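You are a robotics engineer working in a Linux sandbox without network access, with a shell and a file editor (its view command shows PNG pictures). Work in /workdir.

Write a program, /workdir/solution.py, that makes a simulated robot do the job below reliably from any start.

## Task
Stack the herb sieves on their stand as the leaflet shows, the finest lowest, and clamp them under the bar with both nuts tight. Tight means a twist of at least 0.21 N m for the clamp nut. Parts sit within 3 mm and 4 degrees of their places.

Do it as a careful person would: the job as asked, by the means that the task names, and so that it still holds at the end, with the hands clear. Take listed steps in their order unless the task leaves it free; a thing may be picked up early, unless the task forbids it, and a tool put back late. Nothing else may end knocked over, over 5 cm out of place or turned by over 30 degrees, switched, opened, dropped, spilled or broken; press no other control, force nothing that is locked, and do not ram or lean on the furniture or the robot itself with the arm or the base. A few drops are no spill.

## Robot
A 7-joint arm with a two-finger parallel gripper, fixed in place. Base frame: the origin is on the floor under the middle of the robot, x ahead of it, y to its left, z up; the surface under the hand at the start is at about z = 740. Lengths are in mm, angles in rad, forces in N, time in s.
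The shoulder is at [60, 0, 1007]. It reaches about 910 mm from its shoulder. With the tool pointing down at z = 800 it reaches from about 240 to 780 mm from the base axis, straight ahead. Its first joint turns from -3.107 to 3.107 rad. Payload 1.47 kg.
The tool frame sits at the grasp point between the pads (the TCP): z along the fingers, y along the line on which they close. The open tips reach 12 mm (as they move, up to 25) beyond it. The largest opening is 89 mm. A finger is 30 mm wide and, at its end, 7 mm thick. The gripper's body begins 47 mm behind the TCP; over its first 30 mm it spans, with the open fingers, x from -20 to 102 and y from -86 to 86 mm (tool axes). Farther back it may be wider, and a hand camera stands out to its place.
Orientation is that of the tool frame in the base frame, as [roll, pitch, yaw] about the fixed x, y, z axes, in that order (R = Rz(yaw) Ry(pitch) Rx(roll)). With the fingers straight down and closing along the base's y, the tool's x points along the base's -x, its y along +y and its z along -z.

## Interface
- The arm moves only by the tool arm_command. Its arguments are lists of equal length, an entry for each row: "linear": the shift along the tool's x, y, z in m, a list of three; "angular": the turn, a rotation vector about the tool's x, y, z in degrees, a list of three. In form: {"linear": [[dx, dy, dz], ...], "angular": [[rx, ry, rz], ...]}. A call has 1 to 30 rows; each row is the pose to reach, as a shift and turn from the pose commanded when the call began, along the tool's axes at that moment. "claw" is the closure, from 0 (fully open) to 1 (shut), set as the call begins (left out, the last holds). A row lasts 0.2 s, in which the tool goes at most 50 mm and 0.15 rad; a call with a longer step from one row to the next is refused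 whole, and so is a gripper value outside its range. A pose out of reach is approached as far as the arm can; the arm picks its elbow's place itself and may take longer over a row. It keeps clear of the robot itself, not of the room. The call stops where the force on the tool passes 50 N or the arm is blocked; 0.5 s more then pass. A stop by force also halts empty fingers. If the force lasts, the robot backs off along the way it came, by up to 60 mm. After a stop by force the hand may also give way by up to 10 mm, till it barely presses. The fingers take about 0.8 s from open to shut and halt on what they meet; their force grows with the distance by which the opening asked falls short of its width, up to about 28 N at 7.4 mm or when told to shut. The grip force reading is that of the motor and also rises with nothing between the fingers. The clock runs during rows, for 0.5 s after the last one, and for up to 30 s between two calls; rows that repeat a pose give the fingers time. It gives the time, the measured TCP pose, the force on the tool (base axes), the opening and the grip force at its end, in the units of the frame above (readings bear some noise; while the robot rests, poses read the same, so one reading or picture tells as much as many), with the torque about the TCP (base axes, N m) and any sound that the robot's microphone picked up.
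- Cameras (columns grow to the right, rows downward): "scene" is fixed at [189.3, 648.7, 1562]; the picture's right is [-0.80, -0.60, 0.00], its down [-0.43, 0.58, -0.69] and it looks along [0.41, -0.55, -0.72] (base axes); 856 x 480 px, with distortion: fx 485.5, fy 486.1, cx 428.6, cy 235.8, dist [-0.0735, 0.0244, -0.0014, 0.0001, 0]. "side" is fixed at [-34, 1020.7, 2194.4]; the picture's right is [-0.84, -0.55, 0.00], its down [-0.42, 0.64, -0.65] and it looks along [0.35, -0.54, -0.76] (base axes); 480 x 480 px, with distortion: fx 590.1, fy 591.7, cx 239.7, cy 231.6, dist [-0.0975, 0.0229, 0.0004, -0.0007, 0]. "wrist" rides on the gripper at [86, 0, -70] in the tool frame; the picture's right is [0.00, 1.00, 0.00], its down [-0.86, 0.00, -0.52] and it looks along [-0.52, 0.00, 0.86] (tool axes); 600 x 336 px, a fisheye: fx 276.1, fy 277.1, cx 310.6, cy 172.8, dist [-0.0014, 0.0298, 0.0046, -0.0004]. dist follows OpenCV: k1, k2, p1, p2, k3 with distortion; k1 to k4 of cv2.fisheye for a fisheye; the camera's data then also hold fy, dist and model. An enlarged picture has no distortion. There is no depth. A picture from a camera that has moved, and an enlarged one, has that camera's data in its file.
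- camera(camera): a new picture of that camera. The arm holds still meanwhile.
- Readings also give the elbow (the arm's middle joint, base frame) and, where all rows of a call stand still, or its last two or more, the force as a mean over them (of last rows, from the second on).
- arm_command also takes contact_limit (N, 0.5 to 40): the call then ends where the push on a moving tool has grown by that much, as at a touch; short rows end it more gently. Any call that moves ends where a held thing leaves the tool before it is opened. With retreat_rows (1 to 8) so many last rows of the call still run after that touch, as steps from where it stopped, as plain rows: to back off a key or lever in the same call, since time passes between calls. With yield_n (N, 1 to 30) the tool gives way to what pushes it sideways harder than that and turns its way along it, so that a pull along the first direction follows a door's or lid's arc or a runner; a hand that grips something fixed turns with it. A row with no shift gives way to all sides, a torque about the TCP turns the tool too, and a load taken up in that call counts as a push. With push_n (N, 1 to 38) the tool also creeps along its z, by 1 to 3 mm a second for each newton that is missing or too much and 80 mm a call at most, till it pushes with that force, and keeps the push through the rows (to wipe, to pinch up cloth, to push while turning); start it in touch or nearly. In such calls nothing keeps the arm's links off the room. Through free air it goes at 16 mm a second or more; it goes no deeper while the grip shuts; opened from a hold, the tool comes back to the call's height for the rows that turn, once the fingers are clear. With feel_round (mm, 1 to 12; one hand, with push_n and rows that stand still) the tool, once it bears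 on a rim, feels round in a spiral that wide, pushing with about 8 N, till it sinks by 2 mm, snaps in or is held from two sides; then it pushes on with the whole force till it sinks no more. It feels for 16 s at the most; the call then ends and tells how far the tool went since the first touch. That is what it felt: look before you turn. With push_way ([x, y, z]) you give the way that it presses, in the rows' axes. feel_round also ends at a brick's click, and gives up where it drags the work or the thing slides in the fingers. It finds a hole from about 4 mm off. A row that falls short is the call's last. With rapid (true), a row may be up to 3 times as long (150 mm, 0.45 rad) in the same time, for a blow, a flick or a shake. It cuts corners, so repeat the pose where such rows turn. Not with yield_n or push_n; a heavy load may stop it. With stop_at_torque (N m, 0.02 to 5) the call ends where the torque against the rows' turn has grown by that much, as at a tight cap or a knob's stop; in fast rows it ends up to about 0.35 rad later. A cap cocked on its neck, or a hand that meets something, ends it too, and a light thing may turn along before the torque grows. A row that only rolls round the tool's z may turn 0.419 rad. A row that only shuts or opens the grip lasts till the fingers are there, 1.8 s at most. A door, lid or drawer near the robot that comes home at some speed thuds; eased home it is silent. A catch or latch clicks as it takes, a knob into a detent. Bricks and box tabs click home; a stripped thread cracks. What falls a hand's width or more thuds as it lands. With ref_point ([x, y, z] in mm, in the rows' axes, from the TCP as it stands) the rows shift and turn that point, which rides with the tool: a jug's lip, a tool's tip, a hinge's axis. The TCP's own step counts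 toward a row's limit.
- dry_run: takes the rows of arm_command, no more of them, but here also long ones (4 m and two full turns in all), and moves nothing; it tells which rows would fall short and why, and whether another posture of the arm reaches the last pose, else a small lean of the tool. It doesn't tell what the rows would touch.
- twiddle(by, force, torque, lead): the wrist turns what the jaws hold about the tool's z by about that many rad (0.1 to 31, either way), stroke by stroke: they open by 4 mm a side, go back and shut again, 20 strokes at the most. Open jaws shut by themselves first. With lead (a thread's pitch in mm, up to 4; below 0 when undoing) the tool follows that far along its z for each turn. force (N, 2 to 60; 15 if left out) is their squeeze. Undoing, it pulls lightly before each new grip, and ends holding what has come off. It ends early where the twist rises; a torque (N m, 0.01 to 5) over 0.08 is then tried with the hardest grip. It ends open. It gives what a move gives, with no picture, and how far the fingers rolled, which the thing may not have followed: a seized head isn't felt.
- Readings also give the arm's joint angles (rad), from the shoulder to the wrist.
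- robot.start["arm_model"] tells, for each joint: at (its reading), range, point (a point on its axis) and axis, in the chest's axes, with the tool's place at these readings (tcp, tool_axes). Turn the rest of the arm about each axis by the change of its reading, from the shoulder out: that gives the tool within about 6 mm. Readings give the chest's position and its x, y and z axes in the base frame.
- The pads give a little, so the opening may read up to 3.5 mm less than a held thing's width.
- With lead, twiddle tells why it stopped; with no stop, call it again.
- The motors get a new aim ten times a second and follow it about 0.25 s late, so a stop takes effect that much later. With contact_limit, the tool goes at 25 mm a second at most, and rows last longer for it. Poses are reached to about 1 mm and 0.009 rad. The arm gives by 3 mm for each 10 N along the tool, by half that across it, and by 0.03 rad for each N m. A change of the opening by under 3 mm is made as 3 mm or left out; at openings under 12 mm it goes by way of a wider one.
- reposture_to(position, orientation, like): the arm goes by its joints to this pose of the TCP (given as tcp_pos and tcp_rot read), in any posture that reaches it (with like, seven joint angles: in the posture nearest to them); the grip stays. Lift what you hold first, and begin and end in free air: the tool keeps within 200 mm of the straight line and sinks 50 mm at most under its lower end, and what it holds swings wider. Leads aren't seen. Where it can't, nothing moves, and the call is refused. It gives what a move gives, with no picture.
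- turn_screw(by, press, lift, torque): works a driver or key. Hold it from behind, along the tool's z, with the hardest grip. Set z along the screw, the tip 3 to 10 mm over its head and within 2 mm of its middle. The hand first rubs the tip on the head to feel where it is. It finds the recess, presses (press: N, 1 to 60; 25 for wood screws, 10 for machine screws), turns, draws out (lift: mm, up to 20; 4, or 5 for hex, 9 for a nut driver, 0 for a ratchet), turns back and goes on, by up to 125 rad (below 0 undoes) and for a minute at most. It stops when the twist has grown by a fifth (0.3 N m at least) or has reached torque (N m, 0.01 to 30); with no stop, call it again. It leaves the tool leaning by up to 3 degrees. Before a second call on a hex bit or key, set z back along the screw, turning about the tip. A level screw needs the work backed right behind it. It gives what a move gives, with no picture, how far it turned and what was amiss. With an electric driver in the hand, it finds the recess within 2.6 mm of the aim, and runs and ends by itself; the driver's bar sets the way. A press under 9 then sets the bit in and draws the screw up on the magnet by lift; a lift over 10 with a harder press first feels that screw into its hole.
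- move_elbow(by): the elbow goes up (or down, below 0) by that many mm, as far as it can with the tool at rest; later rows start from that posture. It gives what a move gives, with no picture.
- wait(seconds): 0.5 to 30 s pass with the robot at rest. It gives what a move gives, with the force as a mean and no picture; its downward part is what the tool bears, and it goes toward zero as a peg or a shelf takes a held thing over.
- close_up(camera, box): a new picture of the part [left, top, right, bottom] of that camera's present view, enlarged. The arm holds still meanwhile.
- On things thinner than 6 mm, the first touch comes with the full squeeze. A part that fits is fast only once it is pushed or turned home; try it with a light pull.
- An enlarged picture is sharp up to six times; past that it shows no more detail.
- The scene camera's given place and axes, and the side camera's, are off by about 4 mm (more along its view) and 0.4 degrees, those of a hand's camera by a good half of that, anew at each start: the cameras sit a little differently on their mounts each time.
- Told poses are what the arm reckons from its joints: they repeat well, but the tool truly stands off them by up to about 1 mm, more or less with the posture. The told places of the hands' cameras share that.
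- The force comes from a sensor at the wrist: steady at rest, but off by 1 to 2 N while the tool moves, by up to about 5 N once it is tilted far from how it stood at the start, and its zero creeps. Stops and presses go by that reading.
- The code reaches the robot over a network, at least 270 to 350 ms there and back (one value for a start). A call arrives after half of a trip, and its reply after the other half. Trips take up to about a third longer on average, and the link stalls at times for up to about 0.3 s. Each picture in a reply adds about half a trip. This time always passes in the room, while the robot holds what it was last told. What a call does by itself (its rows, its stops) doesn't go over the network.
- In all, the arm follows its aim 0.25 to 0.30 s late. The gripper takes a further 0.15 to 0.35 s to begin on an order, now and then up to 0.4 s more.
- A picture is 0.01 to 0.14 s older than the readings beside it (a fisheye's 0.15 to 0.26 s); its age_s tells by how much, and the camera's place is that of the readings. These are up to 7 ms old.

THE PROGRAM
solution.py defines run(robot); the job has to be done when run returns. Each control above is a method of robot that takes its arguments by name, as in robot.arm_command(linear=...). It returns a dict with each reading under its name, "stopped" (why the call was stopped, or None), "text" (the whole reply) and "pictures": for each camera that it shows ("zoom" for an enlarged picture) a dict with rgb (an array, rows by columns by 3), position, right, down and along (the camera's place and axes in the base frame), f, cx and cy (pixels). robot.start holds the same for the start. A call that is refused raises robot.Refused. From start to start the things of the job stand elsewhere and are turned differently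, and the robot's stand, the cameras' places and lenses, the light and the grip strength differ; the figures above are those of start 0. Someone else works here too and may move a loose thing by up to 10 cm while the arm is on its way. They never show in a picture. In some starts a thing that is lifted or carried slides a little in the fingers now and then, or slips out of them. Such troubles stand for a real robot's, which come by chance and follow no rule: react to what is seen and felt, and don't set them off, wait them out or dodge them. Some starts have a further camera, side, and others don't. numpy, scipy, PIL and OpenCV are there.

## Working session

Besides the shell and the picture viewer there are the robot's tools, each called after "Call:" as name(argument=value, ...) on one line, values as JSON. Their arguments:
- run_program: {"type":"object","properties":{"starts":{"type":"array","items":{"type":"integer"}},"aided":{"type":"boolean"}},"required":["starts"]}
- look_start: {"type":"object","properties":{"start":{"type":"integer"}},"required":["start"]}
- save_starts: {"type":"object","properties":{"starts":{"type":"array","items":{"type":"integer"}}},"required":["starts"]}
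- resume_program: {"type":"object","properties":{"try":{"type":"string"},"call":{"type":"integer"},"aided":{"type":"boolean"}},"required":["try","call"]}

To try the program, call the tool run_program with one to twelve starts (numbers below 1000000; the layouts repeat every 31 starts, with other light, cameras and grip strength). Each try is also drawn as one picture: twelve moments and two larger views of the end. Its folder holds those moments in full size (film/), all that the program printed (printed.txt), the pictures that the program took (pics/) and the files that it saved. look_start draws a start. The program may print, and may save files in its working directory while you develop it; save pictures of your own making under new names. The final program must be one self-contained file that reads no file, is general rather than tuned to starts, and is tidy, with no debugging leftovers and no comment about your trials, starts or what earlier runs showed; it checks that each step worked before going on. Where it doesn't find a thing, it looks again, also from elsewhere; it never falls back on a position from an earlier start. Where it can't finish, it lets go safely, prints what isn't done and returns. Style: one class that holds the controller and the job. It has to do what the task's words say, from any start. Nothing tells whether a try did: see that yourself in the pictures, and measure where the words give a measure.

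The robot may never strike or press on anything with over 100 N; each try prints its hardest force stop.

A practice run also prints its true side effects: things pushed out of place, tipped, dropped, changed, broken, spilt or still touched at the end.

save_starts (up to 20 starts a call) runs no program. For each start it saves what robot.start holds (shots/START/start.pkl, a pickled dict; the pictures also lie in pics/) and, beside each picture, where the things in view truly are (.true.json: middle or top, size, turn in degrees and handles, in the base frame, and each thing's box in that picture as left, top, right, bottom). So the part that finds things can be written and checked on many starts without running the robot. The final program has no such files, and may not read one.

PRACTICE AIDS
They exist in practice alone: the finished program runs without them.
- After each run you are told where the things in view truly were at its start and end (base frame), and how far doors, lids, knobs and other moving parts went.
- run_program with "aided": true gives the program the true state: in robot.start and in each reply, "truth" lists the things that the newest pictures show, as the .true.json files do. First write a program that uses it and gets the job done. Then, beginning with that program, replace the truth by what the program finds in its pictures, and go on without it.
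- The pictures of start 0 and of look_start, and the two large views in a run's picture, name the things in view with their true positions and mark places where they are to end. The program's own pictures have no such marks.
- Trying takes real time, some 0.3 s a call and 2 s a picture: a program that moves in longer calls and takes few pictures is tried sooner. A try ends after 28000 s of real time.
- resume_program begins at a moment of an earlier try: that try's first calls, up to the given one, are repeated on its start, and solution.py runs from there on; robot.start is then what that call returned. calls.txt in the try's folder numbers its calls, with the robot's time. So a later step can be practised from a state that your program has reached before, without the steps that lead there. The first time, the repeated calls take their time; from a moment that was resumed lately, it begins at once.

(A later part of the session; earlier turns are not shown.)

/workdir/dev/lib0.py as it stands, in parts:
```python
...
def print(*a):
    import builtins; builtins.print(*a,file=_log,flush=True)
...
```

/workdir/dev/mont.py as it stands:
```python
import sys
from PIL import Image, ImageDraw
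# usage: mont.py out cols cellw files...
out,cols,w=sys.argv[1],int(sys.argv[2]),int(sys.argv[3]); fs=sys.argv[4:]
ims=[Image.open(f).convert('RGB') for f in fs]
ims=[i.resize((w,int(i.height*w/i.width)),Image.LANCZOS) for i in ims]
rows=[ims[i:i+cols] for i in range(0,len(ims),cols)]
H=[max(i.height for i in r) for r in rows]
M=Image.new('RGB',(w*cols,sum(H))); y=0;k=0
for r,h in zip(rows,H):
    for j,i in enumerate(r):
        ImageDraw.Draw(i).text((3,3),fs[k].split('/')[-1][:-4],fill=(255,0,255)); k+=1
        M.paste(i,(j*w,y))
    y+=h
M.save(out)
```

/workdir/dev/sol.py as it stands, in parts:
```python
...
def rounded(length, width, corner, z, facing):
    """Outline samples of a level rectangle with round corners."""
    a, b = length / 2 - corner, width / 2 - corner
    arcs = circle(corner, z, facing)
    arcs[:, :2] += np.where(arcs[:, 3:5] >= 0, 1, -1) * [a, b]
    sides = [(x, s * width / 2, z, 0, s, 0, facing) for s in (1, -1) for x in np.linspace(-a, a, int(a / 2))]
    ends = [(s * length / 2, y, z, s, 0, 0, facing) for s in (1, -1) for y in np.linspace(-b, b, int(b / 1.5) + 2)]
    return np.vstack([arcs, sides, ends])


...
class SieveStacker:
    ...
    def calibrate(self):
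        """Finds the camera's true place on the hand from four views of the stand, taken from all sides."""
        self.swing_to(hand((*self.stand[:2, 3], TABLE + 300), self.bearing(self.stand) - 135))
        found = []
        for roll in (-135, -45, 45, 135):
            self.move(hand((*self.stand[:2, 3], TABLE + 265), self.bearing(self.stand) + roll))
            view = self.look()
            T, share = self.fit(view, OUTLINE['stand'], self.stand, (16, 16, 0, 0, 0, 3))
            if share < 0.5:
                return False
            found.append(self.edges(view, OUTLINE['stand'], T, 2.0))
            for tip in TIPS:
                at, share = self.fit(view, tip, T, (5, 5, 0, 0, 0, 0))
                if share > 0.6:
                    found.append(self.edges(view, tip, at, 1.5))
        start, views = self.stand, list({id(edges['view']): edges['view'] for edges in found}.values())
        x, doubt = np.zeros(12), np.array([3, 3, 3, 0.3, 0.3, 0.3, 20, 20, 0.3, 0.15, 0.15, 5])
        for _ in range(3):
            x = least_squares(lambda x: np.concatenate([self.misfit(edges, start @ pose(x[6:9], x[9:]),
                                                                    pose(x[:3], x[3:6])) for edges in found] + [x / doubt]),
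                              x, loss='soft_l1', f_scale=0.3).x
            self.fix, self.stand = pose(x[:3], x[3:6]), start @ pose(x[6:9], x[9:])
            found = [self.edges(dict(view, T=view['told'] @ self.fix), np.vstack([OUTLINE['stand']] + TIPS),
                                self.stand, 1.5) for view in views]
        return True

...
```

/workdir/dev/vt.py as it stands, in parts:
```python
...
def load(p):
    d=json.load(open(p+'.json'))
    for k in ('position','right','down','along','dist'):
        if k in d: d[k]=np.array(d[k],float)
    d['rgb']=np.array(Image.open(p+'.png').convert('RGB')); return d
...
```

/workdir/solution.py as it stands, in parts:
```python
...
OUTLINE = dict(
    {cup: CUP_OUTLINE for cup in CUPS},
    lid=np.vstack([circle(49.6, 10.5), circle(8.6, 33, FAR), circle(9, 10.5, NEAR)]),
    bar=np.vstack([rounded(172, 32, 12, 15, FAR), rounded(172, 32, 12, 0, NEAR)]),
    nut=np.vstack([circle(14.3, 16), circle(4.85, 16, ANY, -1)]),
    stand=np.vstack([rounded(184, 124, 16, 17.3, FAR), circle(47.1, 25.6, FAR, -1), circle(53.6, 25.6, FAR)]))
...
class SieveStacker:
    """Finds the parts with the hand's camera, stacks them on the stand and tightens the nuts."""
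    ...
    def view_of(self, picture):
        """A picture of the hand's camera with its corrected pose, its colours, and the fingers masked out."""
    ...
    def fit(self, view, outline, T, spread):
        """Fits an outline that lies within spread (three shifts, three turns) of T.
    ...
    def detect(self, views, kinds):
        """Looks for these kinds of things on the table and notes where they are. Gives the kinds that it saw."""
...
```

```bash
        yaws = [self.bearing(self.seat(kind, x)) + 148 - heading(self.stand)] if kind == 'nut' else [0, 180]

        def tool(yaw, offset):
            return self.seat(kind, x) @ pose(offset, (0, 0, yaw)) @ inv(self.in_hand)

        if not self.travel(*[tool(yaw, (0, 0, depth + 22)) for yaw in yaws]):
            return False
        yaw = min(yaws, key=lambda yaw: abs(wrapped(heading(tool(yaw, (0, 0, 0))) - heading(self.tool))))
        for u, v in [(0, 0), (0, 0), (1, 0), (-1, 0), (0, 1), (0, -1), (1.4, 1.4), (-1.4, -1.4), (1.4, -1.4), (-1.4, 1.4)]:
            view = self.look()
            if not (self.holding() and self.see_held(view) and self.see_stand(view)):
                return False
            if not self.settle(tool(yaw, (u, v, depth + 4))):
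                return False
            self.feel(tool(yaw, (u, v, -5)), 5, 2.0)
            if not self.holding():
                return False
            if (inv(self.seat(kind, x)) @ self.tool @ self.in_hand)[2, 3] < min(3, depth / 2):
                return True
            self.move(tool(yaw, (u, v, depth + 18)))
        return False

    def sits(self, kind):
        """Looks whether a part sits level in its seat."""
        self.move(raised(self.tool, max(0, self.seat(kind)[2, 3] + 110 - self.tool[2, 3])))
        view = self.look()
        self.see_stand(masked(view, [moved(self.seat(kind), self.hull(kind))]))
        T, share = self.fit(view, OUTLINE[kind], self.seat(kind), (2, 2, 8, 6, 6, 0))
        error = inv(self.seat(kind)) @ T
        return share > 0.5 and norm(error[:3, 3]) < 4 and slant(error) < 3

    def stack(self, kind):
        for _ in range(4):
            self.fetch(kind)
            seated = self.lower()
            if not seated and self.holding():
                self.set_down()
            self.let_go()
            if seated and self.sits(kind):
                self.stacked.append(kind)
                return
        raise RuntimeError(f'the {kind} part does not sit in its place')

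    def start_nut(self, x):
        """Puts a nut on a rod and turns it until its thread holds."""
        for _ in range(4):
            self.fetch('nut')
            if self.lower(x):
                nut = self.tool @ self.in_hand
                self.follow([nut @ pose((0, 0, -k / 288), (0, 0, -k)) @ inv(self.in_hand) for k in range(12, 301, 12)], rows=13)
                if self.feel(raised(self.tool, 5), 4, 1.0):
                    self.nuts[x] = (self.tool @ self.in_hand)[2, 3]
                    self.let_go()
                    return
            if self.holding():
                self.set_down()
            self.let_go()
        raise RuntimeError('a nut does not take on its thread')

    def screw(self, x, turns):
        axis = self.seat('nut', x)
        tool = hand((*axis[:2, 3], self.nuts[x] + 27.5), self.bearing(axis))
        self.set_fingers(44)
        self.travel(raised(tool, 30))
        for _ in range(turns):
            self.settle(tool)
            self.call('twiddle', by=4 * np.pi, lead=1.25, torque=TIGHT)
            tool = raised(tool, self.tool[2, 3] - tool[2, 3])
            if self.state['fingers rolled'] < 12:
                break
        self.nuts[x] = tool[2, 3] - 27.5
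        self.move(raised(tool, 30))

    def run(self):
        self.survey()
        self.calibrate()
        for kind in CUPS + ('lid', 'bar'):
            self.stack(kind)
        self.start_nut(ROD)
        self.screw(ROD, 2)
        self.start_nut(-ROD)
        self.screw(-ROD, 6)
        self.screw(ROD, 3)
        self.screw(-ROD, 2)
        self.rise()


def run(robot):
    SieveStacker(robot).run()
E
cat > dev/dbg.py <<'E'


# ---- development hooks
import time as _time, pickle as _pickle, traceback as _tb
np.set_printoptions(precision=1, suppress=True, linewidth=200)
_log = open('log.txt', 'w'); _depth = [0]; _pic = [0]; _views = {}
def _say(*a): print('  ' * _depth[0] + ' '.join(str(x) for x in a), file=_log, flush=True)
def _fmt(x):
    if isinstance(x, np.ndarray) and x.shape == (4, 4):
        return '<%.1f %.1f %.1f y%.1f s%.1f>' % (*x[:3, 3], heading(x), slant(x))
    if isinstance(x, np.ndarray) and x.size > 8: return 'arr%d' % len(x)
    if isinstance(x, dict): return 'view%s' % x.get('n', '')
    if isinstance(x, (list, tuple)): return '(' + ' '.join(_fmt(y) for y in x[:8]) + ')'
    if isinstance(x, (float, np.floating)): return '%.2f' % x
    return str(x)
def _wrap(name):
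    f = getattr(SieveStacker, name)
    def g(self, *a, **k):
        _say('>', name, _fmt(a), 't=%.0f' % self.state['time']); _depth[0] += 1
        try: r = f(self, *a, **k)
        finally: _depth[0] -= 1
        extra = ''
        if name == 'calibrate': extra = 'fix %s %s stand %s' % (self.fix[:3, 3], np.round(turn_of(self.fix), 2).tolist(), _fmt(self.stand))
        if name in ('detect',): extra = _fmt(self.stand) + _fmt(self.leaflet) + ' '.join(k + _fmt(T) for k, T in self.loose if k in a[1])
        if name in ('see_held', 'pick') and self.in_hand is not None: extra = '%s %s' % (self.in_hand[:3, 3], turn_of(pose(turn=(180, 0, 0)) @ self.in_hand))
        _say('<', name, _fmt(r), extra)
        return r
    setattr(SieveStacker, name, g)
for _n in 'survey detect calibrate see_stand see_held locate plan_grip pick let_go set_down fetch lower sits stack start_nut screw travel turn_nut tighten see_nut recover flip'.split():
    if hasattr(SieveStacker, _n): _wrap(_n)
_call = SieveStacker.call
def _c(self, control, **k):
    r = _call(self, control, **k); s = self.state
    _say('.', control[:5], len(k.get('linear', [])) or '', {q: v for q, v in k.items() if q not in ('linear', 'angular', 'position', 'orientation', 'like')} or '', _fmt(self.tool), 'F', s['force'], 'T', s['torque'], 'op', s['opening'],
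         'q', np.round(s['joint angles'], 1).tolist() if control == 'reposture_to' else '', 'STOP ' + s['stopped'][:110] if s['stopped'] else '', [x for x in s if x in ('sound', 'sounds', 'heard')] and s.get('sound', s.get('sounds', s.get('heard'))) or '')
    if control == 'twiddle': _say('    ', {q: v for q, v in s.items() if q not in ('text', 'truth', 'pictures', 'chest axes', 'chest position', 'elbow', 'joint angles', 'tcp_pos', 'tcp_rot', 'force', 'torque', 'opening')})
    return r
SieveStacker.call = _c
def _look(self):
    r = self.robot.camera(camera='wrist'); p = r['pictures']['wrist']; _pic[0] += 1
    v = self.view_of(p); v['n'] = _pic[0]
    _pickle.dump(dict(pic=p, state={k: x for k, x in self.state.items() if k != 'pictures'}, truth=r.get('truth'),
                      me={k: getattr(self, k) for k in ('fix', 'mount', 'stand', 'leaflet', 'held', 'in_hand', 'loose', 'stacked', 'nuts', 'shoulder')}), open('v%03d.pkl' % _pic[0], 'wb'))
    _say('* look', _pic[0], ' '.join('%s%s t%s' % (t['name'].replace('sieve ', '').replace('clamp ', '').replace(' sieve', ''), (*map(int, t['centre'][:2]), int(t['foot_top_z'][0])), t['tilt']) for t in r.get('truth') or [] if norm(np.array(t['centre'][:2]) - self.tool[:2, 3]) < 90 and self.tool[2, 3] < 1050))
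    return v
SieveStacker.look = _look
_fit = SieveStacker.fit
def _f(self, view, outline, T, spread):
    r = _fit(self, view, outline, T, spread)
    d = inv(T) @ r[0]
    if spread[0] != 12: _say('~ fit', len(outline), _fmt(r[0]), 'd', d[:3, 3], turn_of(d), 'q %.2f' % r[1])
    n = view.get('n', 0)
    im = _views.setdefault(n, cv2.resize(view['rgb'].astype(np.uint8), None, fx=2, fy=2, interpolation=cv2.INTER_CUBIC))
    e = self.edges(view, outline, r[0], 1.5)
    for u, w, s in zip(project(view, moved(r[0], e['points'])), e['weight'], e['seen']):
        if s: cv2.circle(im, tuple(np.round(2 * u + 0.5).astype(int)), 1, (255, 0, 255) if w > 0.3 else (0, 255, 255), -1)
    cv2.imwrite('o%03d.jpg' % n, im[..., ::-1])
    for k in list(_views)[:-8]: del _views[k]
    return r
SieveStacker.fit = _f
_run = run
def run(robot):
    t = _time.process_time()
    try: _run(robot)
    except Exception: _say(_tb.format_exc()); print('EXC', _tb.format_exc()[-300:])
    _say('cpu', _time.process_time() - t)
E
cat > dev/mk.sh <<'E'
#!/bin/sh
cat /workdir/dev/sol.py /workdir/dev/dbg.py > /workdir/solution.py
E
chmod +x dev/mk.sh; dev/mk.sh
cat > /tmp/t1.py <<'E'
import sys,pickle,glob,time; sys.path.insert(0,'/workdir/dev')
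from sol import *
np.set_printoptions(precision=1, suppress=True, linewidth=170)
NAME={'pan':'catch pan','lid':'sieve lid','bar':'clamp bar','nut':'clamp nut','stand':'sieve stand'}
class R: pass
for f in sorted(glob.glob('runs/006_start*/data.pkl')):
    D,st=pickle.load(open(f,'rb')); truth=[t for d in D for t in d[3]]+st['truth']
    r=R(); r.start=st; S=SieveStacker(r); t0=time.time()
    V=[S.view_of(d[2]) for d in D[:3]]
    S.detect(V,S.missing()+['leaflet'])
    t1=time.time()
    it=iter([d for d in D if d[0]=='stand']); S.look=lambda:S.view_of(next(it)[2]); S.swing_to=S.move=lambda g:True
    ok=S.calibrate(); t2=time.time()
    def err(): return ' '.join('%s %.0f'%(k,min(norm(np.array(t['centre'][:2])-T[:2,3]) for t in truth if t['name']==NAME.get(k,k+' sieve'))) for k,T in S.loose+[('stand',S.stand)])
    print(f[9:16],'%.1f %.1f'%(t1-t0,t2-t1),S.missing(),err(),'| cal',ok,S.fix[:3,3],np.round(turn_of(S.fix),2).tolist(),turn_of(pose(turn=(0,0,-heading(S.stand)))@S.stand).round(2).tolist())
    V=[S.view_of(d[2]) for d in D[:3]]; S.loose=[]; S.detect(V,S.missing()); print('          ',err())
    t0=time.time(); out=[]
    for th in S.loose:
        T,plain=S.plan_grip(th); out.append('%s r%.0f l%.0f g%.0f'%(th[0],S.roll(T),slant(T),S.clearance([T],GRIP[th[0]][1],th)))
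    print('          ',out,'%.1f'%(time.time()-t0))
E
time python3 /tmp/t1.py
```

```text
start12 5.9 1.0 [] blue 6 green 9 yellow 7 red 7 lid 6 bar 6 pan 11 nut 6 nut 6 stand 1 | cal True [-1.   3.5 -2.1] [-0.18, -0.24, 0.07] [-0.03, 0.01, 0.0]
           blue 1 green 3 yellow 1 red 3 lid 1 bar 0 pan 4 nut 1 nut 1 stand 1
           ['blue r-4 l0 g70', 'green r-7 l0 g39', 'yellow r4 l0 g33', 'red r-5 l0 g37', 'lid r0 l15 g28', 'bar r-66 l0 g32', 'pan r-5 l0 g34', 'nut r0 l0 g37', 'nut r45 l0 g30'] 0.1
start14 5.9 0.9 [] blue 3 green 4 yellow 2 red 4 lid 3 bar 3 pan 5 nut 2 nut 3 stand 2 | cal True [-1.4  0.3  1.4] [0.06, -0.06, -0.01] [-0.1, 0.0, 0.0]
           blue 2 green 1 yellow 2 red 2 lid 1 bar 1 pan 3 nut 1 nut 2 stand 2
           ['blue r4 l0 g47', 'green r-10 l0 g37', 'yellow r4 l0 g42', 'red r3 l35 g53', 'lid r0 l0 g37', 'bar r-27 l0 g43', 'pan r-4 l0 g37', 'nut r0 l0 g49', 'nut r0 l15 g45'] 0.2
start15 5.5 0.9 [] blue 4 green 5 yellow 4 red 3 lid 4 bar 4 pan 7 nut 3 nut 3 stand 1 | cal True [-0.4  2.1 -1.2] [-0.13, 0.35, 0.05] [-0.01, 0.01, 0.0]
           blue 2 green 1 yellow 1 red 1 lid 1 bar 1 pan 2 nut 1 nut 1 stand 1
           ['blue r-5 l0 g87', 'green r-5 l0 g44', 'yellow r-27 l0 g43', 'red r12 l35 g53', 'lid r0 l0 g150', 'bar r-42 l0 g37', 'pan r-4 l0 g47', 'nut r-60 l0 g38', 'nut r0 l0 g81'] 0.2
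start16 5.9 0.9 [] blue 6 green 5 yellow 2 red 2 lid 3 bar 2 pan 4 nut 2 nut 3 stand 2 | cal True [-0.7  0.6 -3.3] [-0.15, 0.24, -0.02] [-0.06, -0.07, -0.0]
           blue 4 green 3 yellow 2 red 3 lid 4 bar 3 pan 2 nut 3 nut 3 stand 2
           ['blue r-6 l0 g89', 'green r6 l0 g72', 'yellow r-4 l0 g42', 'red r4 l0 g76', 'lid r0 l15 g66', 'bar r-86 l0 g34', 'pan r-5 l0 g84', 'nut r0 l0 g45', 'nut r-15 l0 g28'] 0.1
start17 5.4 0.1 [] blue 6 green 7 yellow 3 red 4 lid 3 bar 4 pan 6 nut 5 nut 3 stand 4 | cal False [0. 0. 0.] [0.0, 0.0, 0.0] [0.0, 0.0, 0.0]
           blue 6 green 7 yellow 3 red 4 lid 3 bar 4 pan 6 nut 5 nut 3 stand 4
           ['blue r-6 l0 g40', 'green r-5 l0 g36', 'yellow r-4 l0 g30', 'red r-12 l35 g52', 'lid r0 l0 g39', 'bar r-81 l0 g37', 'pan r5 l0 g91', 'nut r15 l0 g43', 'nut r0 l0 g49'] 0.1
start19 5.3 0.8 [] blue 4 green 5 yellow 5 red 5 lid 5 bar 4 pan 7 nut 4 nut 4 stand 3 | cal True [ 0.9 -0.2  0.1] [-0.19, -0.06, -0.23] [-0.26, 0.02, 0.0]
           blue 2 green 4 yellow 3 red 4 lid 4 bar 3 pan 6 nut 3 nut 3 stand 3
           ['blue r-5 l0 g72', 'green r5 l0 g33', 'yellow r-4 l0 g34', 'red r3 l45 g24', 'lid r0 l25 g62', 'bar r33 l0 g28', 'pan r-4 l0 g43', 'nut r15 l0 g37', 'nut r-30 l0 g18'] 0.2
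start2/ 5.4 0.9 [] blue 2 green 2 yellow 4 red 4 lid 5 bar 2 pan 5 nut 2 nut 3 stand 2 | cal True [-0.5 -0.2 -3.5] [-0.14, -0.28, -0.04] [-0.01, -0.06, -0.0]
           blue 1 green 2 yellow 3 red 2 lid 2 bar 2 pan 2 nut 2 nut 2 stand 2
           ['blue r-6 l0 g90', 'green r-7 l0 g53', 'yellow r-4 l0 g35', 'red r4 l15 g64', 'lid r-15 l25 g32', 'bar r59 l0 g37', 'pan r-5 l0 g65', 'nut r0 l0 g39', 'nut r-150 l0 g30'] 0.2
start5/ 6.3 1.0 [] blue 1 green 2 yellow 3 red 3 lid 2 bar 2 pan 1 nut 1 nut 2 stand 2 | cal True [0.1 0.9 3.6] [-0.09, 0.06, 0.02] [-0.04, -0.06, -0.0]
           blue 1 green 1 yellow 2 red 2 lid 2 bar 1 pan 1 nut 1 nut 1 stand 2
           ['blue r-5 l0 g74', 'green r-5 l0 g63', 'yellow r-11 l0 g45', 'red r5 l0 g93', 'lid r-30 l25 g36', 'bar r55 l0 g37', 'pan r-7 l0 g50', 'nut r0 l0 g43', 'nut r-15 l0 g37'] 0.2
start7/ 5.9 1.0 [] blue 7 green 3 yellow 3 red 4 lid 3 bar 2 pan 3 nut 2 nut 2 stand 2 | cal True [-0.4  0.7 -2.6] [0.13, 0.02, 0.31] [0.01, 0.01, -0.0]
           blue 6 green 2 yellow 5 red 3 lid 4 bar 2 pan 3 nut 2 nut 1 stand 2
           ['blue r-6 l0 g89', 'green r-6 l0 g72', 'yellow r-4 l0 g48', 'red r3 l45 g29', 'lid r-45 l35 g35', 'bar r-69 l0 g28', 'pan r-4 l0 g50', 'nut r-30 l0 g32', 'nut r-30 l0 g30'] 0.2
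start9/ 7.1 0.9 [] blue 3 green 7 yellow 2 red 1 lid 1 bar 3 pan 5 nut 2 nut 2 stand 2 | cal True [-0.6  0.4 -1.6] [0.21, 0.22, -0.01] [-0.07, -0.08, -0.0]
           blue 2 green 2 yellow 1 red 1 lid 1 bar 2 pan 1 nut 2 nut 2 stand 2
           ['blue r-6 l0 g72', 'green r-5 l0 g49', 'yellow r-4 l0 g44', 'red r12 l35 g56', 'lid r0 l15 g89', 'bar r79 l0 g13', 'pan r-7 l0 g55', 'nut r0 l0 g58', 'nut r0 l0 g34'] 0.1
real	1m36.644s
user	1m37.821s
sys	0m1.601s
```

```bash
cd /workdir; cat > /tmp/t3.py <<'E'
import sys,pickle,glob,time,os; sys.path.insert(0,'/workdir')
os.makedirs('/tmp/w',exist_ok=True); os.chdir('/tmp/w')
from solution import *
class R: pass
D,st=pickle.load(open('/workdir/runs/006_start17/data.pkl','rb'))
r=R(); r.start=st; S=SieveStacker(r)
V=[S.view_of(d[2]) for d in D[:3]]
S.detect(V,['stand'])
for i,d in enumerate([d for d in D if d[0]=='stand']):
    v=S.view_of(d[2]); v['n']=i+1
    print(S.fit(v,OUTLINE['stand'],S.stand,(16,16,0,0,0,3))[1])
print(open('log.txt').read())
E
python3 /tmp/t3.py; python3 dev/mont.py /tmp/a.png 2 800 /tmp/w/o00[1-4].jpg
```

```text
0.42570281124497994
0.5380952380952381
0.548
0.5330188679245284
> detect ((view view view) (stand)) t=0
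< detect (stand) <558.1 -30.2 740.0 y-2.8 s0.0>None
~ fit 325 <555.5 -30.0 740.0 y-2.8 s0.0> d [-2.5  0.1  0. ] [0. 0. 0.] q 0.43
~ fit 325 <555.4 -29.6 740.0 y-3.2 s0.0> d [-2.7  0.5  0. ] [ 0.   0.  -0.4] q 0.54
~ fit 325 <554.0 -31.1 740.0 y-2.4 s0.0> d [-4.  -1.2  0. ] [0.  0.  0.4] q 0.55
~ fit 325 <554.3 -30.7 740.0 y-2.9 s0.0> d [-3.7 -0.7  0. ] [ 0.   0.  -0.1] q 0.53
```

View /tmp/a.png

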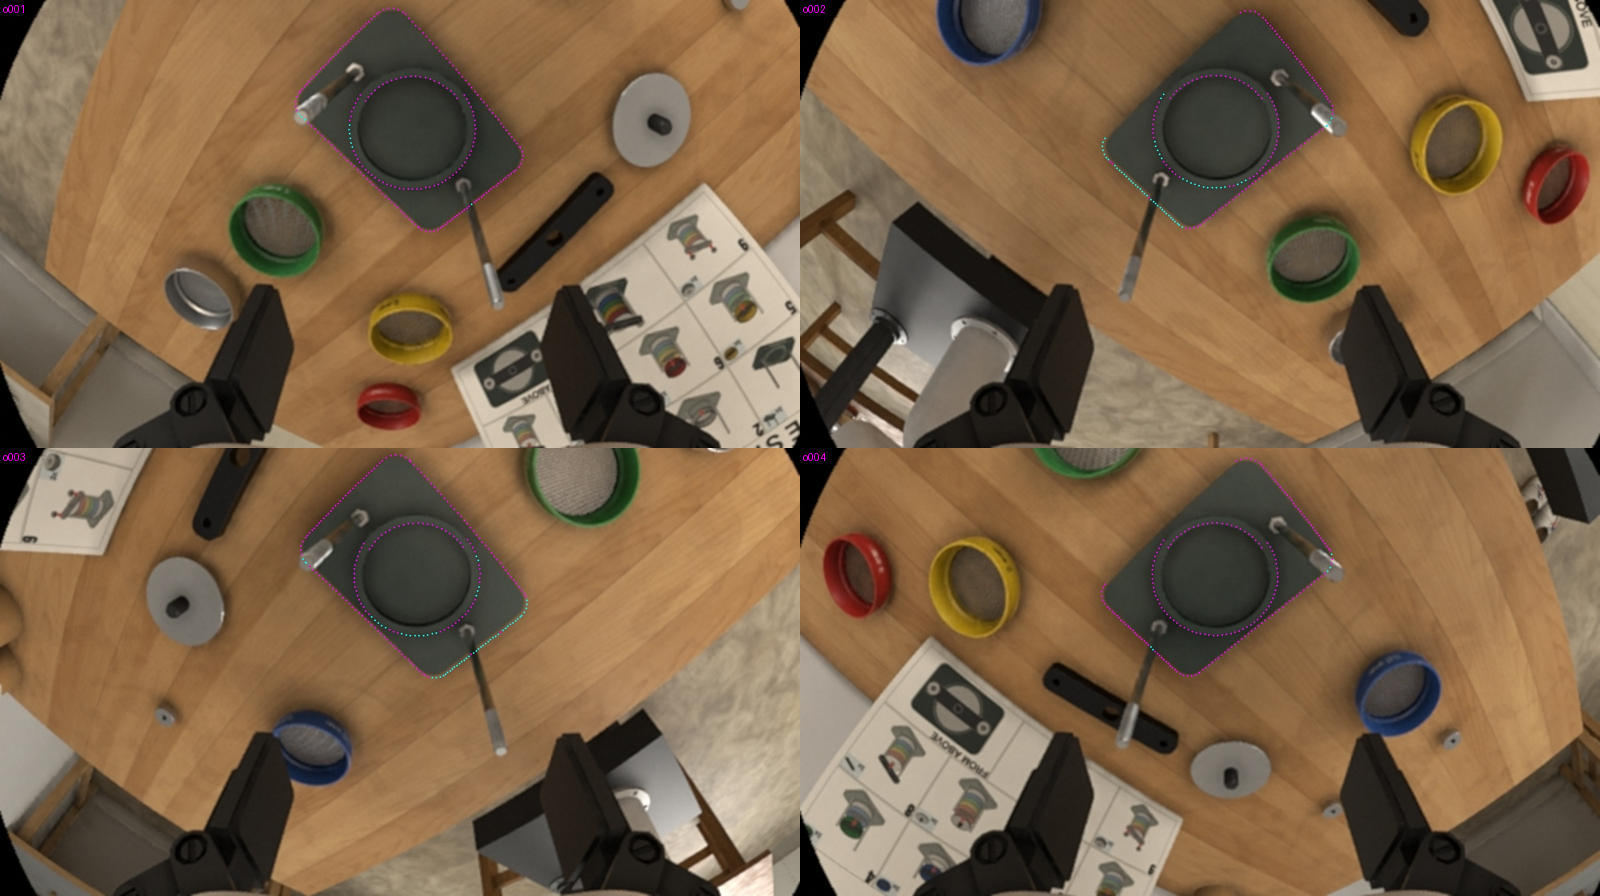

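```bash
cd /workdir; sed -i "s/self.stand, (16, 16, 0, 0, 0, 3))/self.stand, (16, 16, 6, 0, 0, 2))/; s/at, share = self.fit(view, tip, T, (5, 5, 0, 0, 0, 0))/at, share = self.fit(view, tip, T, (4, 4, 0, 0, 0, 0))/; s/np.array(\[3, 3, 3, 0.3, 0.3, 0.3, 20/np.array([3, 3, 5, 0.3, 0.3, 0.3, 20/" dev/sol.py; dev/mk.sh
```

```text
(no output)
```

Call:
run_program(starts=[0], aided=true)

```text
start 0: the program ran to its end; ended at 69 s after 38 calls; force stops 0; side effects: sieve pan is still touched; picture: runs/008_start0/film.png
truly, at the start (base frame, mm): sieve stand middle [554.0, -31.0, 832.0], turned 179.0 degrees; catch pan middle [424.0, -387.0, 756.0], turned 154.0 degrees; blue sieve middle [733.0, 399.0, 756.0], turned 49.0 degrees; green sieve middle [573.0, -225.0, 756.0], turned -90.0 degrees; yellow sieve middle [706.0, -224.0, 756.0], turned -80.0 degrees; red sieve middle [797.0, -423.0, 756.0], turned -132.0 degrees; sieve lid middle [700.0, 245.0, 756.0], turned 19.0 degrees; clamp bar middle [602.0, 128.0, 747.0], turned -14.0 degrees; clamp nut middle [453.0, 368.0, 748.0], turned 105.0 degrees; clamp nut middle [539.0, 449.0, 748.0], turned 139.0 degrees
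truly, at the end (base frame, mm): sieve stand middle [554.0, -31.0, 832.0], turned 179.0 degrees; catch pan middle [486.0, -341.0, 805.0], turned 152.0 degrees; blue sieve middle [733.0, 399.0, 756.0], turned 49.0 degrees; green sieve middle [573.0, -225.0, 756.0], turned -90.0 degrees; yellow sieve middle [706.0, -224.0, 756.0], turned -80.0 degrees; red sieve middle [797.0, -423.0, 756.0], turned -132.0 degrees; sieve lid middle [700.0, 245.0, 756.0], turned 19.0 degrees; clamp bar middle [602.0, 128.0, 747.0], turned -14.0 degrees; clamp nut middle [453.0, 368.0, 748.0], turned 105.0 degrees; clamp nut middle [539.0, 449.0, 748.0], turned 139.0 degrees
EXC tenate(arrs, 0, dtype=dtype, casting=casting)
           ~~~~~~~~~~~~~~~^^^^^^^^^^^^^^^^^^^^^^^^^^^^^^^^^^^^^^^
ValueError: all the input array dimensions except for the concatenation axis must match exactly, but along dimension 1, the array at index 0 has size 7 and the array at index 1 has size 0
```

```bash
cd /workdir; sed -i "s/np.linspace(-a, a, int(a \/ 2))\]/np.linspace(-a, a, int(a \/ 2) + 1)]/" dev/sol.py; dev/mk.sh; cut -c1-200 runs/008_start0/log.txt | head -90
```

```text
> survey () t=0
  . repos   <560.1 -380.4 1115.1 y0.1 s30.9> F [-0.5, -0.8, -0.3] T [0.09, -0.09, 0.06] op 88.8 q [-0.9, 0.2, 0.2, 1.5, 0.4, 1.0, -0.9]  
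  * look 1 
  . repos   <559.4 -0.0 1115.0 y0.1 s30.9> F [0.0, -0.8, -0.4] T [0.09, -0.03, 0.04] op 88.8 q [-0.0, -0.3, 0.0, 2.2, 0.0, 0.8, -0.0]  
  * look 2 
  . repos   <561.0 399.5 1114.7 y-0.0 s31.1> F [0.0, -0.8, -0.3] T [0.09, -0.02, 0.05] op 88.8 q [1.0, 0.3, -0.3, 1.5, -0.4, 1.0, 0.9]  
  * look 3 
  > detect ((view1 view2 view3) (pan blue green yellow red lid bar nut)) t=11
  < detect (stand leaflet blue green yellow red lid bar) <554.9 -32.9 740.0 y-1.3 s0.0><788.0 -81.0 740.0 y90.0 s0.0>blue<733.1 396.8 740.0 y0.0 s0.0> green<575.6 -228.5 740.0 y0.0 s0.0> yellow<708.3 
< survey None 
> calibrate () t=11
  . repos   <555.2 -34.1 1040.0 y-138.8 s0.3> F [-0.3, -0.6, -0.4] T [0.09, -0.02, 0.0] op 88.8 q [0.1, 0.1, -0.2, 1.8, 0.0, 1.3, 2.3]  
  . arm_c 1  <554.5 -32.0 1004.8 y-138.8 s0.1> F [0.0, -0.1, -0.2] T [0.01, 0.0, 0.0] op 88.8 q   
  * look 4 stand(554, -31, 740) t0
  ~ fit 325 <553.2 -30.1 739.1 y-1.3 s0.0> d [-1.8  2.7 -0.9] [0. 0. 0.] q 0.98
  ~ fit 16 <549.3 -33.3 739.1 y-1.3 s0.0> d [-3.8 -3.3  0. ] [ 0.  0. -0.] q 0.75
  ~ fit 16 <553.7 -30.3 739.1 y-1.3 s0.0> d [ 0.5 -0.2  0. ] [ 0.  0. -0.] q 0.62
  . arm_c 12  <555.2 -32.9 1005.2 y-48.7 s0.2> F [-0.3, -0.1, -0.7] T [0.02, -0.04, -0.01] op 88.8 q   
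  * look 5 stand(554, -31, 740) t0
  ~ fit 325 <552.9 -32.4 738.5 y-1.4 s0.0> d [-2.   0.5 -1.5] [ 0.   0.  -0.1] q 0.91
  ~ fit 16 <552.8 -31.9 738.5 y-1.4 s0.0> d [-0.1  0.5  0. ] [0. 0. 0.] q 0.56
  ~ fit 16 <552.7 -32.1 738.5 y-1.4 s0.0> d [-0.2  0.3  0. ] [0. 0. 0.] q 0.81
  . arm_c 12  <554.6 -32.5 1005.2 y41.5 s0.2> F [0.0, -0.3, -0.4] T [0.05, 0.01, -0.01] op 88.8 q   
  * look 6 stand(554, -31, 740) t0
  ~ fit 325 <555.2 -32.5 738.8 y-1.4 s0.0> d [ 0.3  0.4 -1.2] [ 0.   0.  -0.1] q 0.90
  ~ fit 16 <554.4 -32.9 738.8 y-1.4 s0.0> d [-0.8 -0.5  0. ] [0. 0. 0.] q 0.62
  ~ fit 16 <554.3 -32.6 738.8 y-1.4 s0.0> d [-0.9 -0.2  0. ] [0. 0. 0.] q 1.00
  . arm_c 12  <554.8 -32.6 1005.2 y131.0 s0.2> F [0.2, 0.1, -0.3] T [-0.01, 0.03, -0.01] op 88.8 q   
  * look 7 stand(554, -31, 740) t0
  ~ fit 325 <555.6 -30.7 738.6 y-1.3 s0.0> d [ 0.6  2.2 -1.4] [ 0.  0. -0.] q 0.95
  ~ fit 16 <555.5 -31.8 738.6 y-1.3 s0.0> d [-0.  -1.2  0. ] [0. 0. 0.] q 1.00
  ~ fit 16 <555.6 -31.6 738.6 y-1.3 s0.0> d [ 0.  -0.9  0. ] [0. 0. 0.] q 1.00
< calibrate True fix [-0.6 -0.5 -1.4] [-0.17, -0.16, 0.01] stand <554.2 -31.4 740.0 y-1.4 s0.1>
> stack (pan) t=34
  > fetch (pan) t=34
    > locate (pan) t=34
      . arm_c 1  <554.7 -33.4 1029.4 y130.8 s0.2> F [-0.3, -0.2, -0.4] T [0.04, -0.04, -0.01] op 88.8 q   
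      . arm_c 1  <555.0 -31.6 1030.5 y130.8 s0.2> F [0.4, -0.6, -0.3] T [0.1, 0.06, -0.01] op 88.8 q   
      . repos   <379.8 -337.8 1059.9 y-46.7 s30.8> F [-0.1, -0.2, -0.2] T [0.01, -0.01, 0.0] op 88.8 q [-1.3, -0.5, 0.5, 2.4, 0.4, 0.7, -0.3]  
      * look 8 
      > detect ((view8) (pan)) t=40
      < detect (pan) <554.2 -31.4 740.0 y-1.4 s0.1><788.0 -81.0 740.0 y90.0 s0.0>pan<424.4 -387.8 740.0 y0.0 s0.0>
    < locate (pan <424.4 -387.8 740.0 y0.0 s0.0>) 
    > plan_grip ((pan <424.4 -387.8 740.0 y0.0 s0.0>)) t=40
    < plan_grip (<459.9 -354.5 781.1 y-46.8 s0.0> True) 
    > pick ((pan <424.4 -387.8 740.0 y0.0 s0.0>) <459.9 -354.5 781.1 y-46.8 s0.0>) t=40
      . arm_c 2 {'claw': 0.752808988764045} <380.1 -337.7 1060.0 y-46.6 s30.8> F [0.0, -0.3, -0.1] T [0.03, 0.01, 0.0] op 22.4 q   
      > travel (<459.9 -354.5 814.6 y-46.8 s0.0>) t=42
        . arm_c 4  <460.2 -354.4 1060.6 y-46.7 s0.4> F [0.1, -0.6, 0.1] T [0.09, 0.02, -0.01] op 22.4 q   
        . arm_c 6  <461.3 -354.1 815.1 y-46.6 s0.4> F [0.3, -0.1, -0.3] T [0.02, 0.05, -0.01] op 22.4 q   
      < travel True 
      * look 9 catch pan(487, -337, 740) t0
      ~ fit 236 <418.8 -387.6 740.0 y0.0 s0.0> d [-5.6  0.2  0. ] [0. 0. 0.] q 0.12
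    < pick False 
    > let_go () t=47
      . arm_c 1  <461.2 -353.2 854.7 y-46.6 s0.3> F [0.4, -0.1, -0.4] T [0.01, 0.07, -0.01] op 22.4 q   
    < let_go None 
    > locate (pan) t=49
      . arm_c 2  <461.1 -353.4 905.0 y-46.6 s0.2> F [-0.2, -0.2, -0.2] T [0.04, -0.02, -0.01] op 22.4 q   
      . arm_c 3  <461.8 -354.4 1029.7 y-46.6 s0.2> F [0.1, -0.7, -1.0] T [0.1, 0.04, -0.01] op 22.4 q   
      . repos   <376.5 -336.7 1059.5 y-46.7 s30.9> F [-0.6, 0.0, 0.0] T [0.0, -0.07, 0.02] op 22.4 q [-1.4, -0.5, 0.5, 2.4, 0.4, 0.7, -0.3]  
      * look 10 
      > detect ((view10) (pan)) t=54
      < detect (pan) <554.2 -31.4 740.0 y-1.4 s0.1><788.0 -81.0 740.0 y90.0 s0.0>pan<487.7 -337.8 740.0 y0.0 s0.0>
    < locate (pan <487.7 -337.8 740.0 y0.0 s0.0>) 
    > plan_grip ((pan <487.7 -337.8 740.0 y0.0 s0.0>)) t=54
    < plan_grip (<457.5 -376.0 781.1 y-38.3 s0.0> True) 
    > pick ((pan <487.7 -337.8 740.0 y0.0 s0.0>) <457.5 -376.0 781.1 y-38.3 s0.0>) t=54
      . arm_c 2 {'claw': 0.752808988764045} <376.6 -336.6 1059.5 y-46.7 s30.9> F [-0.7, 0.1, 0.1] T [-0.01, -0.08, 0.02] op 22.4 q   
      > travel (<457.5 -376.0 814.6 y-38.3 s0.0>) t=56
        . arm_c 5  <456.8 -376.6 1060.1 y-38.4 s0.0> F [-0.1, -0.2, -0.4] T [0.03, 0.0, -0.02] op 22.4 q   
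        . arm_c 6  <459.3 -375.1 814.7 y-38.4 s0.1> F [-0.3, -0.3, 0.0] T [0.03, -0.04, -0.02] op 22.4 q   
      < travel True 
      * look 11 catch pan(487, -337, 740) t0
      ~ fit 236 <487.9 -341.8 740.0 y0.0 s0.0> d [ 0.2 -4.   0. ] [0. 0. 0.] q 0.60
      . arm_c 1  <457.5 -380.3 814.4 y-38.4 s0.1> F [-0.1, -0.3, -0.3] T [0.05, 0.0, -0.01] op 22.4 q   
      . arm_c 7 {'contact_limit': 5} <457.8 -379.4 781.0 y-37.9 s0.0> F [-0.1, -0.2, -0.3] T [0.02, 0.0, -0.01] op 22.4 q   
      * look 12 catch pan(487, -337, 740) t0
      ~ fit 236 <487.0 -338.4 740.0 y0.0 s0.0> d [-0.9  3.4  0. ] [0. 0. 0.] q 0.74
      . arm_c 1  <456.5 -376.2 781.2 y-38.4 s0.0> F [0.2, -0.1, -0.2] T [0.01, 0.04, -0.01] op 22.4 q   
      . arm_c 2 {'claw': 1.0} <456.7 -376.5 781.5 y-38.4 s0.0> F [0.3, -0.4, -0.1] T [0.04, 0.04, 0.0] op 5.2 q   
      . arm_c 2  <456.0 -377.1 829.6 y-38.4 s0.1> F [-0.4, -0.3, -2.0] T [-0.02, 0.0, -0.01] op 5.2 q   
    < pick True [  0.  -48.7  41.1] [-0. -0.  0.]
  < fetch None 
  > lower () t=69
    > travel (<552.9 -80.2 829.0 y-1.4 s0.1> <555.4 17.2 829.2 y178.6 s0.1>) t=69
Traceback (most recent call last):
  File "solution.py", line 843, in run
    try: _run(robot)
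         ~~~~^^^^^^^
```

Call:
run_program(starts=[0], aided=true)

```text
start 0: the program ran to its end; ended at 81 s after 46 calls; force stops 0; side effects: none; picture: runs/009_start0/film.png
truly, at the start (base frame, mm): sieve stand middle [554.0, -31.0, 832.0], turned 179.0 degrees; catch pan middle [424.0, -387.0, 756.0], turned 154.0 degrees; blue sieve middle [733.0, 399.0, 756.0], turned 49.0 degrees; green sieve middle [573.0, -225.0, 756.0], turned -90.0 degrees; yellow sieve middle [706.0, -224.0, 756.0], turned -80.0 degrees; red sieve middle [797.0, -423.0, 756.0], turned -132.0 degrees; sieve lid middle [700.0, 245.0, 756.0], turned 19.0 degrees; clamp bar middle [602.0, 128.0, 747.0], turned -14.0 degrees; clamp nut middle [453.0, 368.0, 748.0], turned 105.0 degrees; clamp nut middle [539.0, 449.0, 748.0], turned 139.0 degrees
truly, at the end (base frame, mm): sieve stand middle [554.0, -31.0, 832.0], turned 179.0 degrees; catch pan middle [555.0, -31.0, 775.0], turned -159.0 degrees; blue sieve middle [733.0, 399.0, 756.0], turned 49.0 degrees; green sieve middle [573.0, -225.0, 756.0], turned -90.0 degrees; yellow sieve middle [706.0, -224.0, 756.0], turned -80.0 degrees; red sieve middle [797.0, -423.0, 756.0], turned -132.0 degrees; sieve lid middle [700.0, 245.0, 756.0], turned 19.0 degrees; clamp bar middle [602.0, 128.0, 747.0], turned -14.0 degrees; clamp nut middle [453.0, 368.0, 748.0], turned 105.0 degrees; clamp nut middle [539.0, 449.0, 748.0], turned 139.0 degrees; lemon balm canister middle [935.0, 355.0, 811.0], turned -95.0 degrees
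EXC height)):
           ~~~~~~~~~~~^^^^^^^^^^^^^^^^^^^^^^
  File "solution.py", line 799, in g
    try: r = f(self, *a, **k)
             ~^^^^^^^^^^^^^^^
  File "solution.py", line 306, in travel
    raise RuntimeError('there is no free way for the arm')
RuntimeError: there is no free way for the arm
```

```bash
cd /workdir; cut -c1-220 runs/009_start0/log.txt | tail -n +62 | head -60; python3 dev/mont.py /tmp/a.png 2 800 runs/009_start0/o0{04,11,12,13}.jpg
```

```text
  < fetch None 
  > lower () t=55
    > travel (<555.4 17.3 829.2 y-1.4 s0.1> <553.1 -80.1 829.1 y178.6 s0.1>) t=55
      . arm_c 3  <458.6 -354.4 889.3 y-47.2 s0.3> F [0.3, -0.3, -2.1] T [0.09, 0.01, -0.01] op 4.8 q   
      . arm_c 13  <554.7 16.9 889.3 y-1.3 s0.3> F [-0.3, -0.6, -1.3] T [0.15, -0.03, 0.0] op 4.8 q   
      . arm_c 3  <556.0 17.4 829.5 y-1.3 s0.2> F [-0.1, -0.4, -1.3] T [0.1, -0.01, -0.01] op 4.8 q   
    < travel True 
    * look 11 stand(554, -31, 740) t0 catch pan(555, -30, 788) t1
    > see_held (view11) t=62
      ~ fit 236 <552.1 -33.4 784.1 y-1.2 s2.5> d [-2.5  0.4 -3.9] [-0.6  2.6  0. ] q 0.57
    < see_held True [-2.5 48.3 45.1] [-0.6  2.6 -0. ]
    > see_stand (view11) t=62
      ~ fit 327 <554.0 -31.8 740.0 y-1.3 s0.1> d [-0.4 -0.6  0. ] [-0.  -0.   0.1] q 0.95
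    < see_stand True 
    . arm_c 1  <554.5 15.1 815.6 y-1.3 s2.7> F [-0.5, -0.2, -1.9] T [0.08, -0.04, -0.01] op 4.8 q   
    . arm_c 1  <555.8 16.5 815.7 y-1.2 s3.0> F [-0.2, -0.1, -1.9] T [0.07, -0.03, -0.02] op 4.8 q   
    . arm_c 1  <555.8 16.5 815.7 y-1.2 s3.0> F [-0.2, -0.1, -1.8] T [0.07, -0.02, -0.02] op 4.8 q   
    . arm_c 9 {'contact_limit': 5} <554.7 15.7 803.1 y-1.4 s2.2> F [-2.5, 0.8, -0.9] T [0.11, 0.01, -0.13] op 4.8 q  STOP stopped in row 9: the force on the tool changed by as much as was asked; the commanded pose now li
  < lower True 
  > let_go () t=69
    . arm_c 2 {'claw': 0.7955056179775281} <555.1 14.9 803.4 y-1.4 s2.3> F [-0.3, -0.2, -0.2] T [0.03, -0.03, -0.02] op 17.9 q   
    . arm_c 1  <555.1 15.2 843.1 y-1.5 s2.5> F [-0.4, -0.6, -0.1] T [0.08, -0.05, -0.01] op 17.9 q   
  < let_go None 
  > sits (pan) t=72
    . arm_c 1  <554.6 14.4 869.2 y-1.5 s2.4> F [-0.1, -0.3, -0.1] T [0.02, -0.01, -0.02] op 17.9 q   
    * look 12 stand(554, -31, 740) t0 catch pan(555, -31, 759) t0
    > see_stand (view12) t=73
      ~ fit 327 <554.5 -30.9 740.0 y-1.4 s0.1> d [0.5 0.9 0. ] [ 0.  -0.  -0.1] q 0.97
    < see_stand True 
    ~ fit 236 <557.6 -31.5 758.2 y-1.4 s2.4> d [ 3.2 -0.5 -0.8] [-2.2 -1.1 -0. ] q 0.60
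  < sits True 
< stack None 
> stack (blue) t=73
  > fetch (blue) t=73
    > locate (blue) t=73
      . arm_c 2  <555.1 15.2 920.1 y-1.5 s2.5> F [0.4, -0.3, 0.0] T [0.04, 0.06, -0.02] op 17.9 q   
      . arm_c 3  <554.5 13.8 1029.1 y-1.5 s2.5> F [0.0, -0.7, -0.1] T [0.1, 0.02, -0.02] op 17.9 q   
      . repos   <568.4 299.8 1059.7 y30.3 s31.2> F [-0.2, -0.7, -0.7] T [0.11, -0.06, 0.01] op 17.9 q [-0.2, 0.0, 0.8, 2.0, -0.0, 0.6, 0.0]  
      * look 13 
      > detect ((view13) (blue)) t=79
      < detect (blue) <554.5 -30.9 740.0 y-1.4 s0.1><791.0 -81.0 740.0 y90.0 s0.0>blue<732.7 398.1 740.0 y0.0 s0.0>
    < locate (blue <732.7 398.1 740.0 y0.0 s0.0>) 
    > plan_grip ((blue <732.7 398.1 740.0 y0.0 s0.0>)) t=79
    < plan_grip (<696.9 431.1 783.7 y45.6 s15.0> False) 
    > pick ((blue <732.7 398.1 740.0 y0.0 s0.0>) <696.9 431.1 783.7 y45.6 s15.0>) t=79
      . arm_c 2 {'claw': 0.752808988764045} <568.5 299.7 1059.7 y30.3 s31.2> F [-0.4, -0.6, -0.6] T [0.1, -0.08, 0.0] op 22.0 q   
      > travel (<696.9 431.1 817.2 y45.6 s15.0>) t=81
Traceback (most recent call last):
  File "solution.py", line 843, in run
    try: _run(robot)
         ~~~~^^^^^^^
  File "solution.py", line 779, in run
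    SieveStacker(robot).run()
    ~~~~~~~~~~~~~~~~~~~~~~~^^
  File "solution.py", line 768, in run
    self.stack(kind)
    ~~~~~~~~~~^^^^^^
  File "solution.py", line 799, in g
    try: r = f(self, *a, **k)
             ~^^^^^^^^^^^^^^^
```

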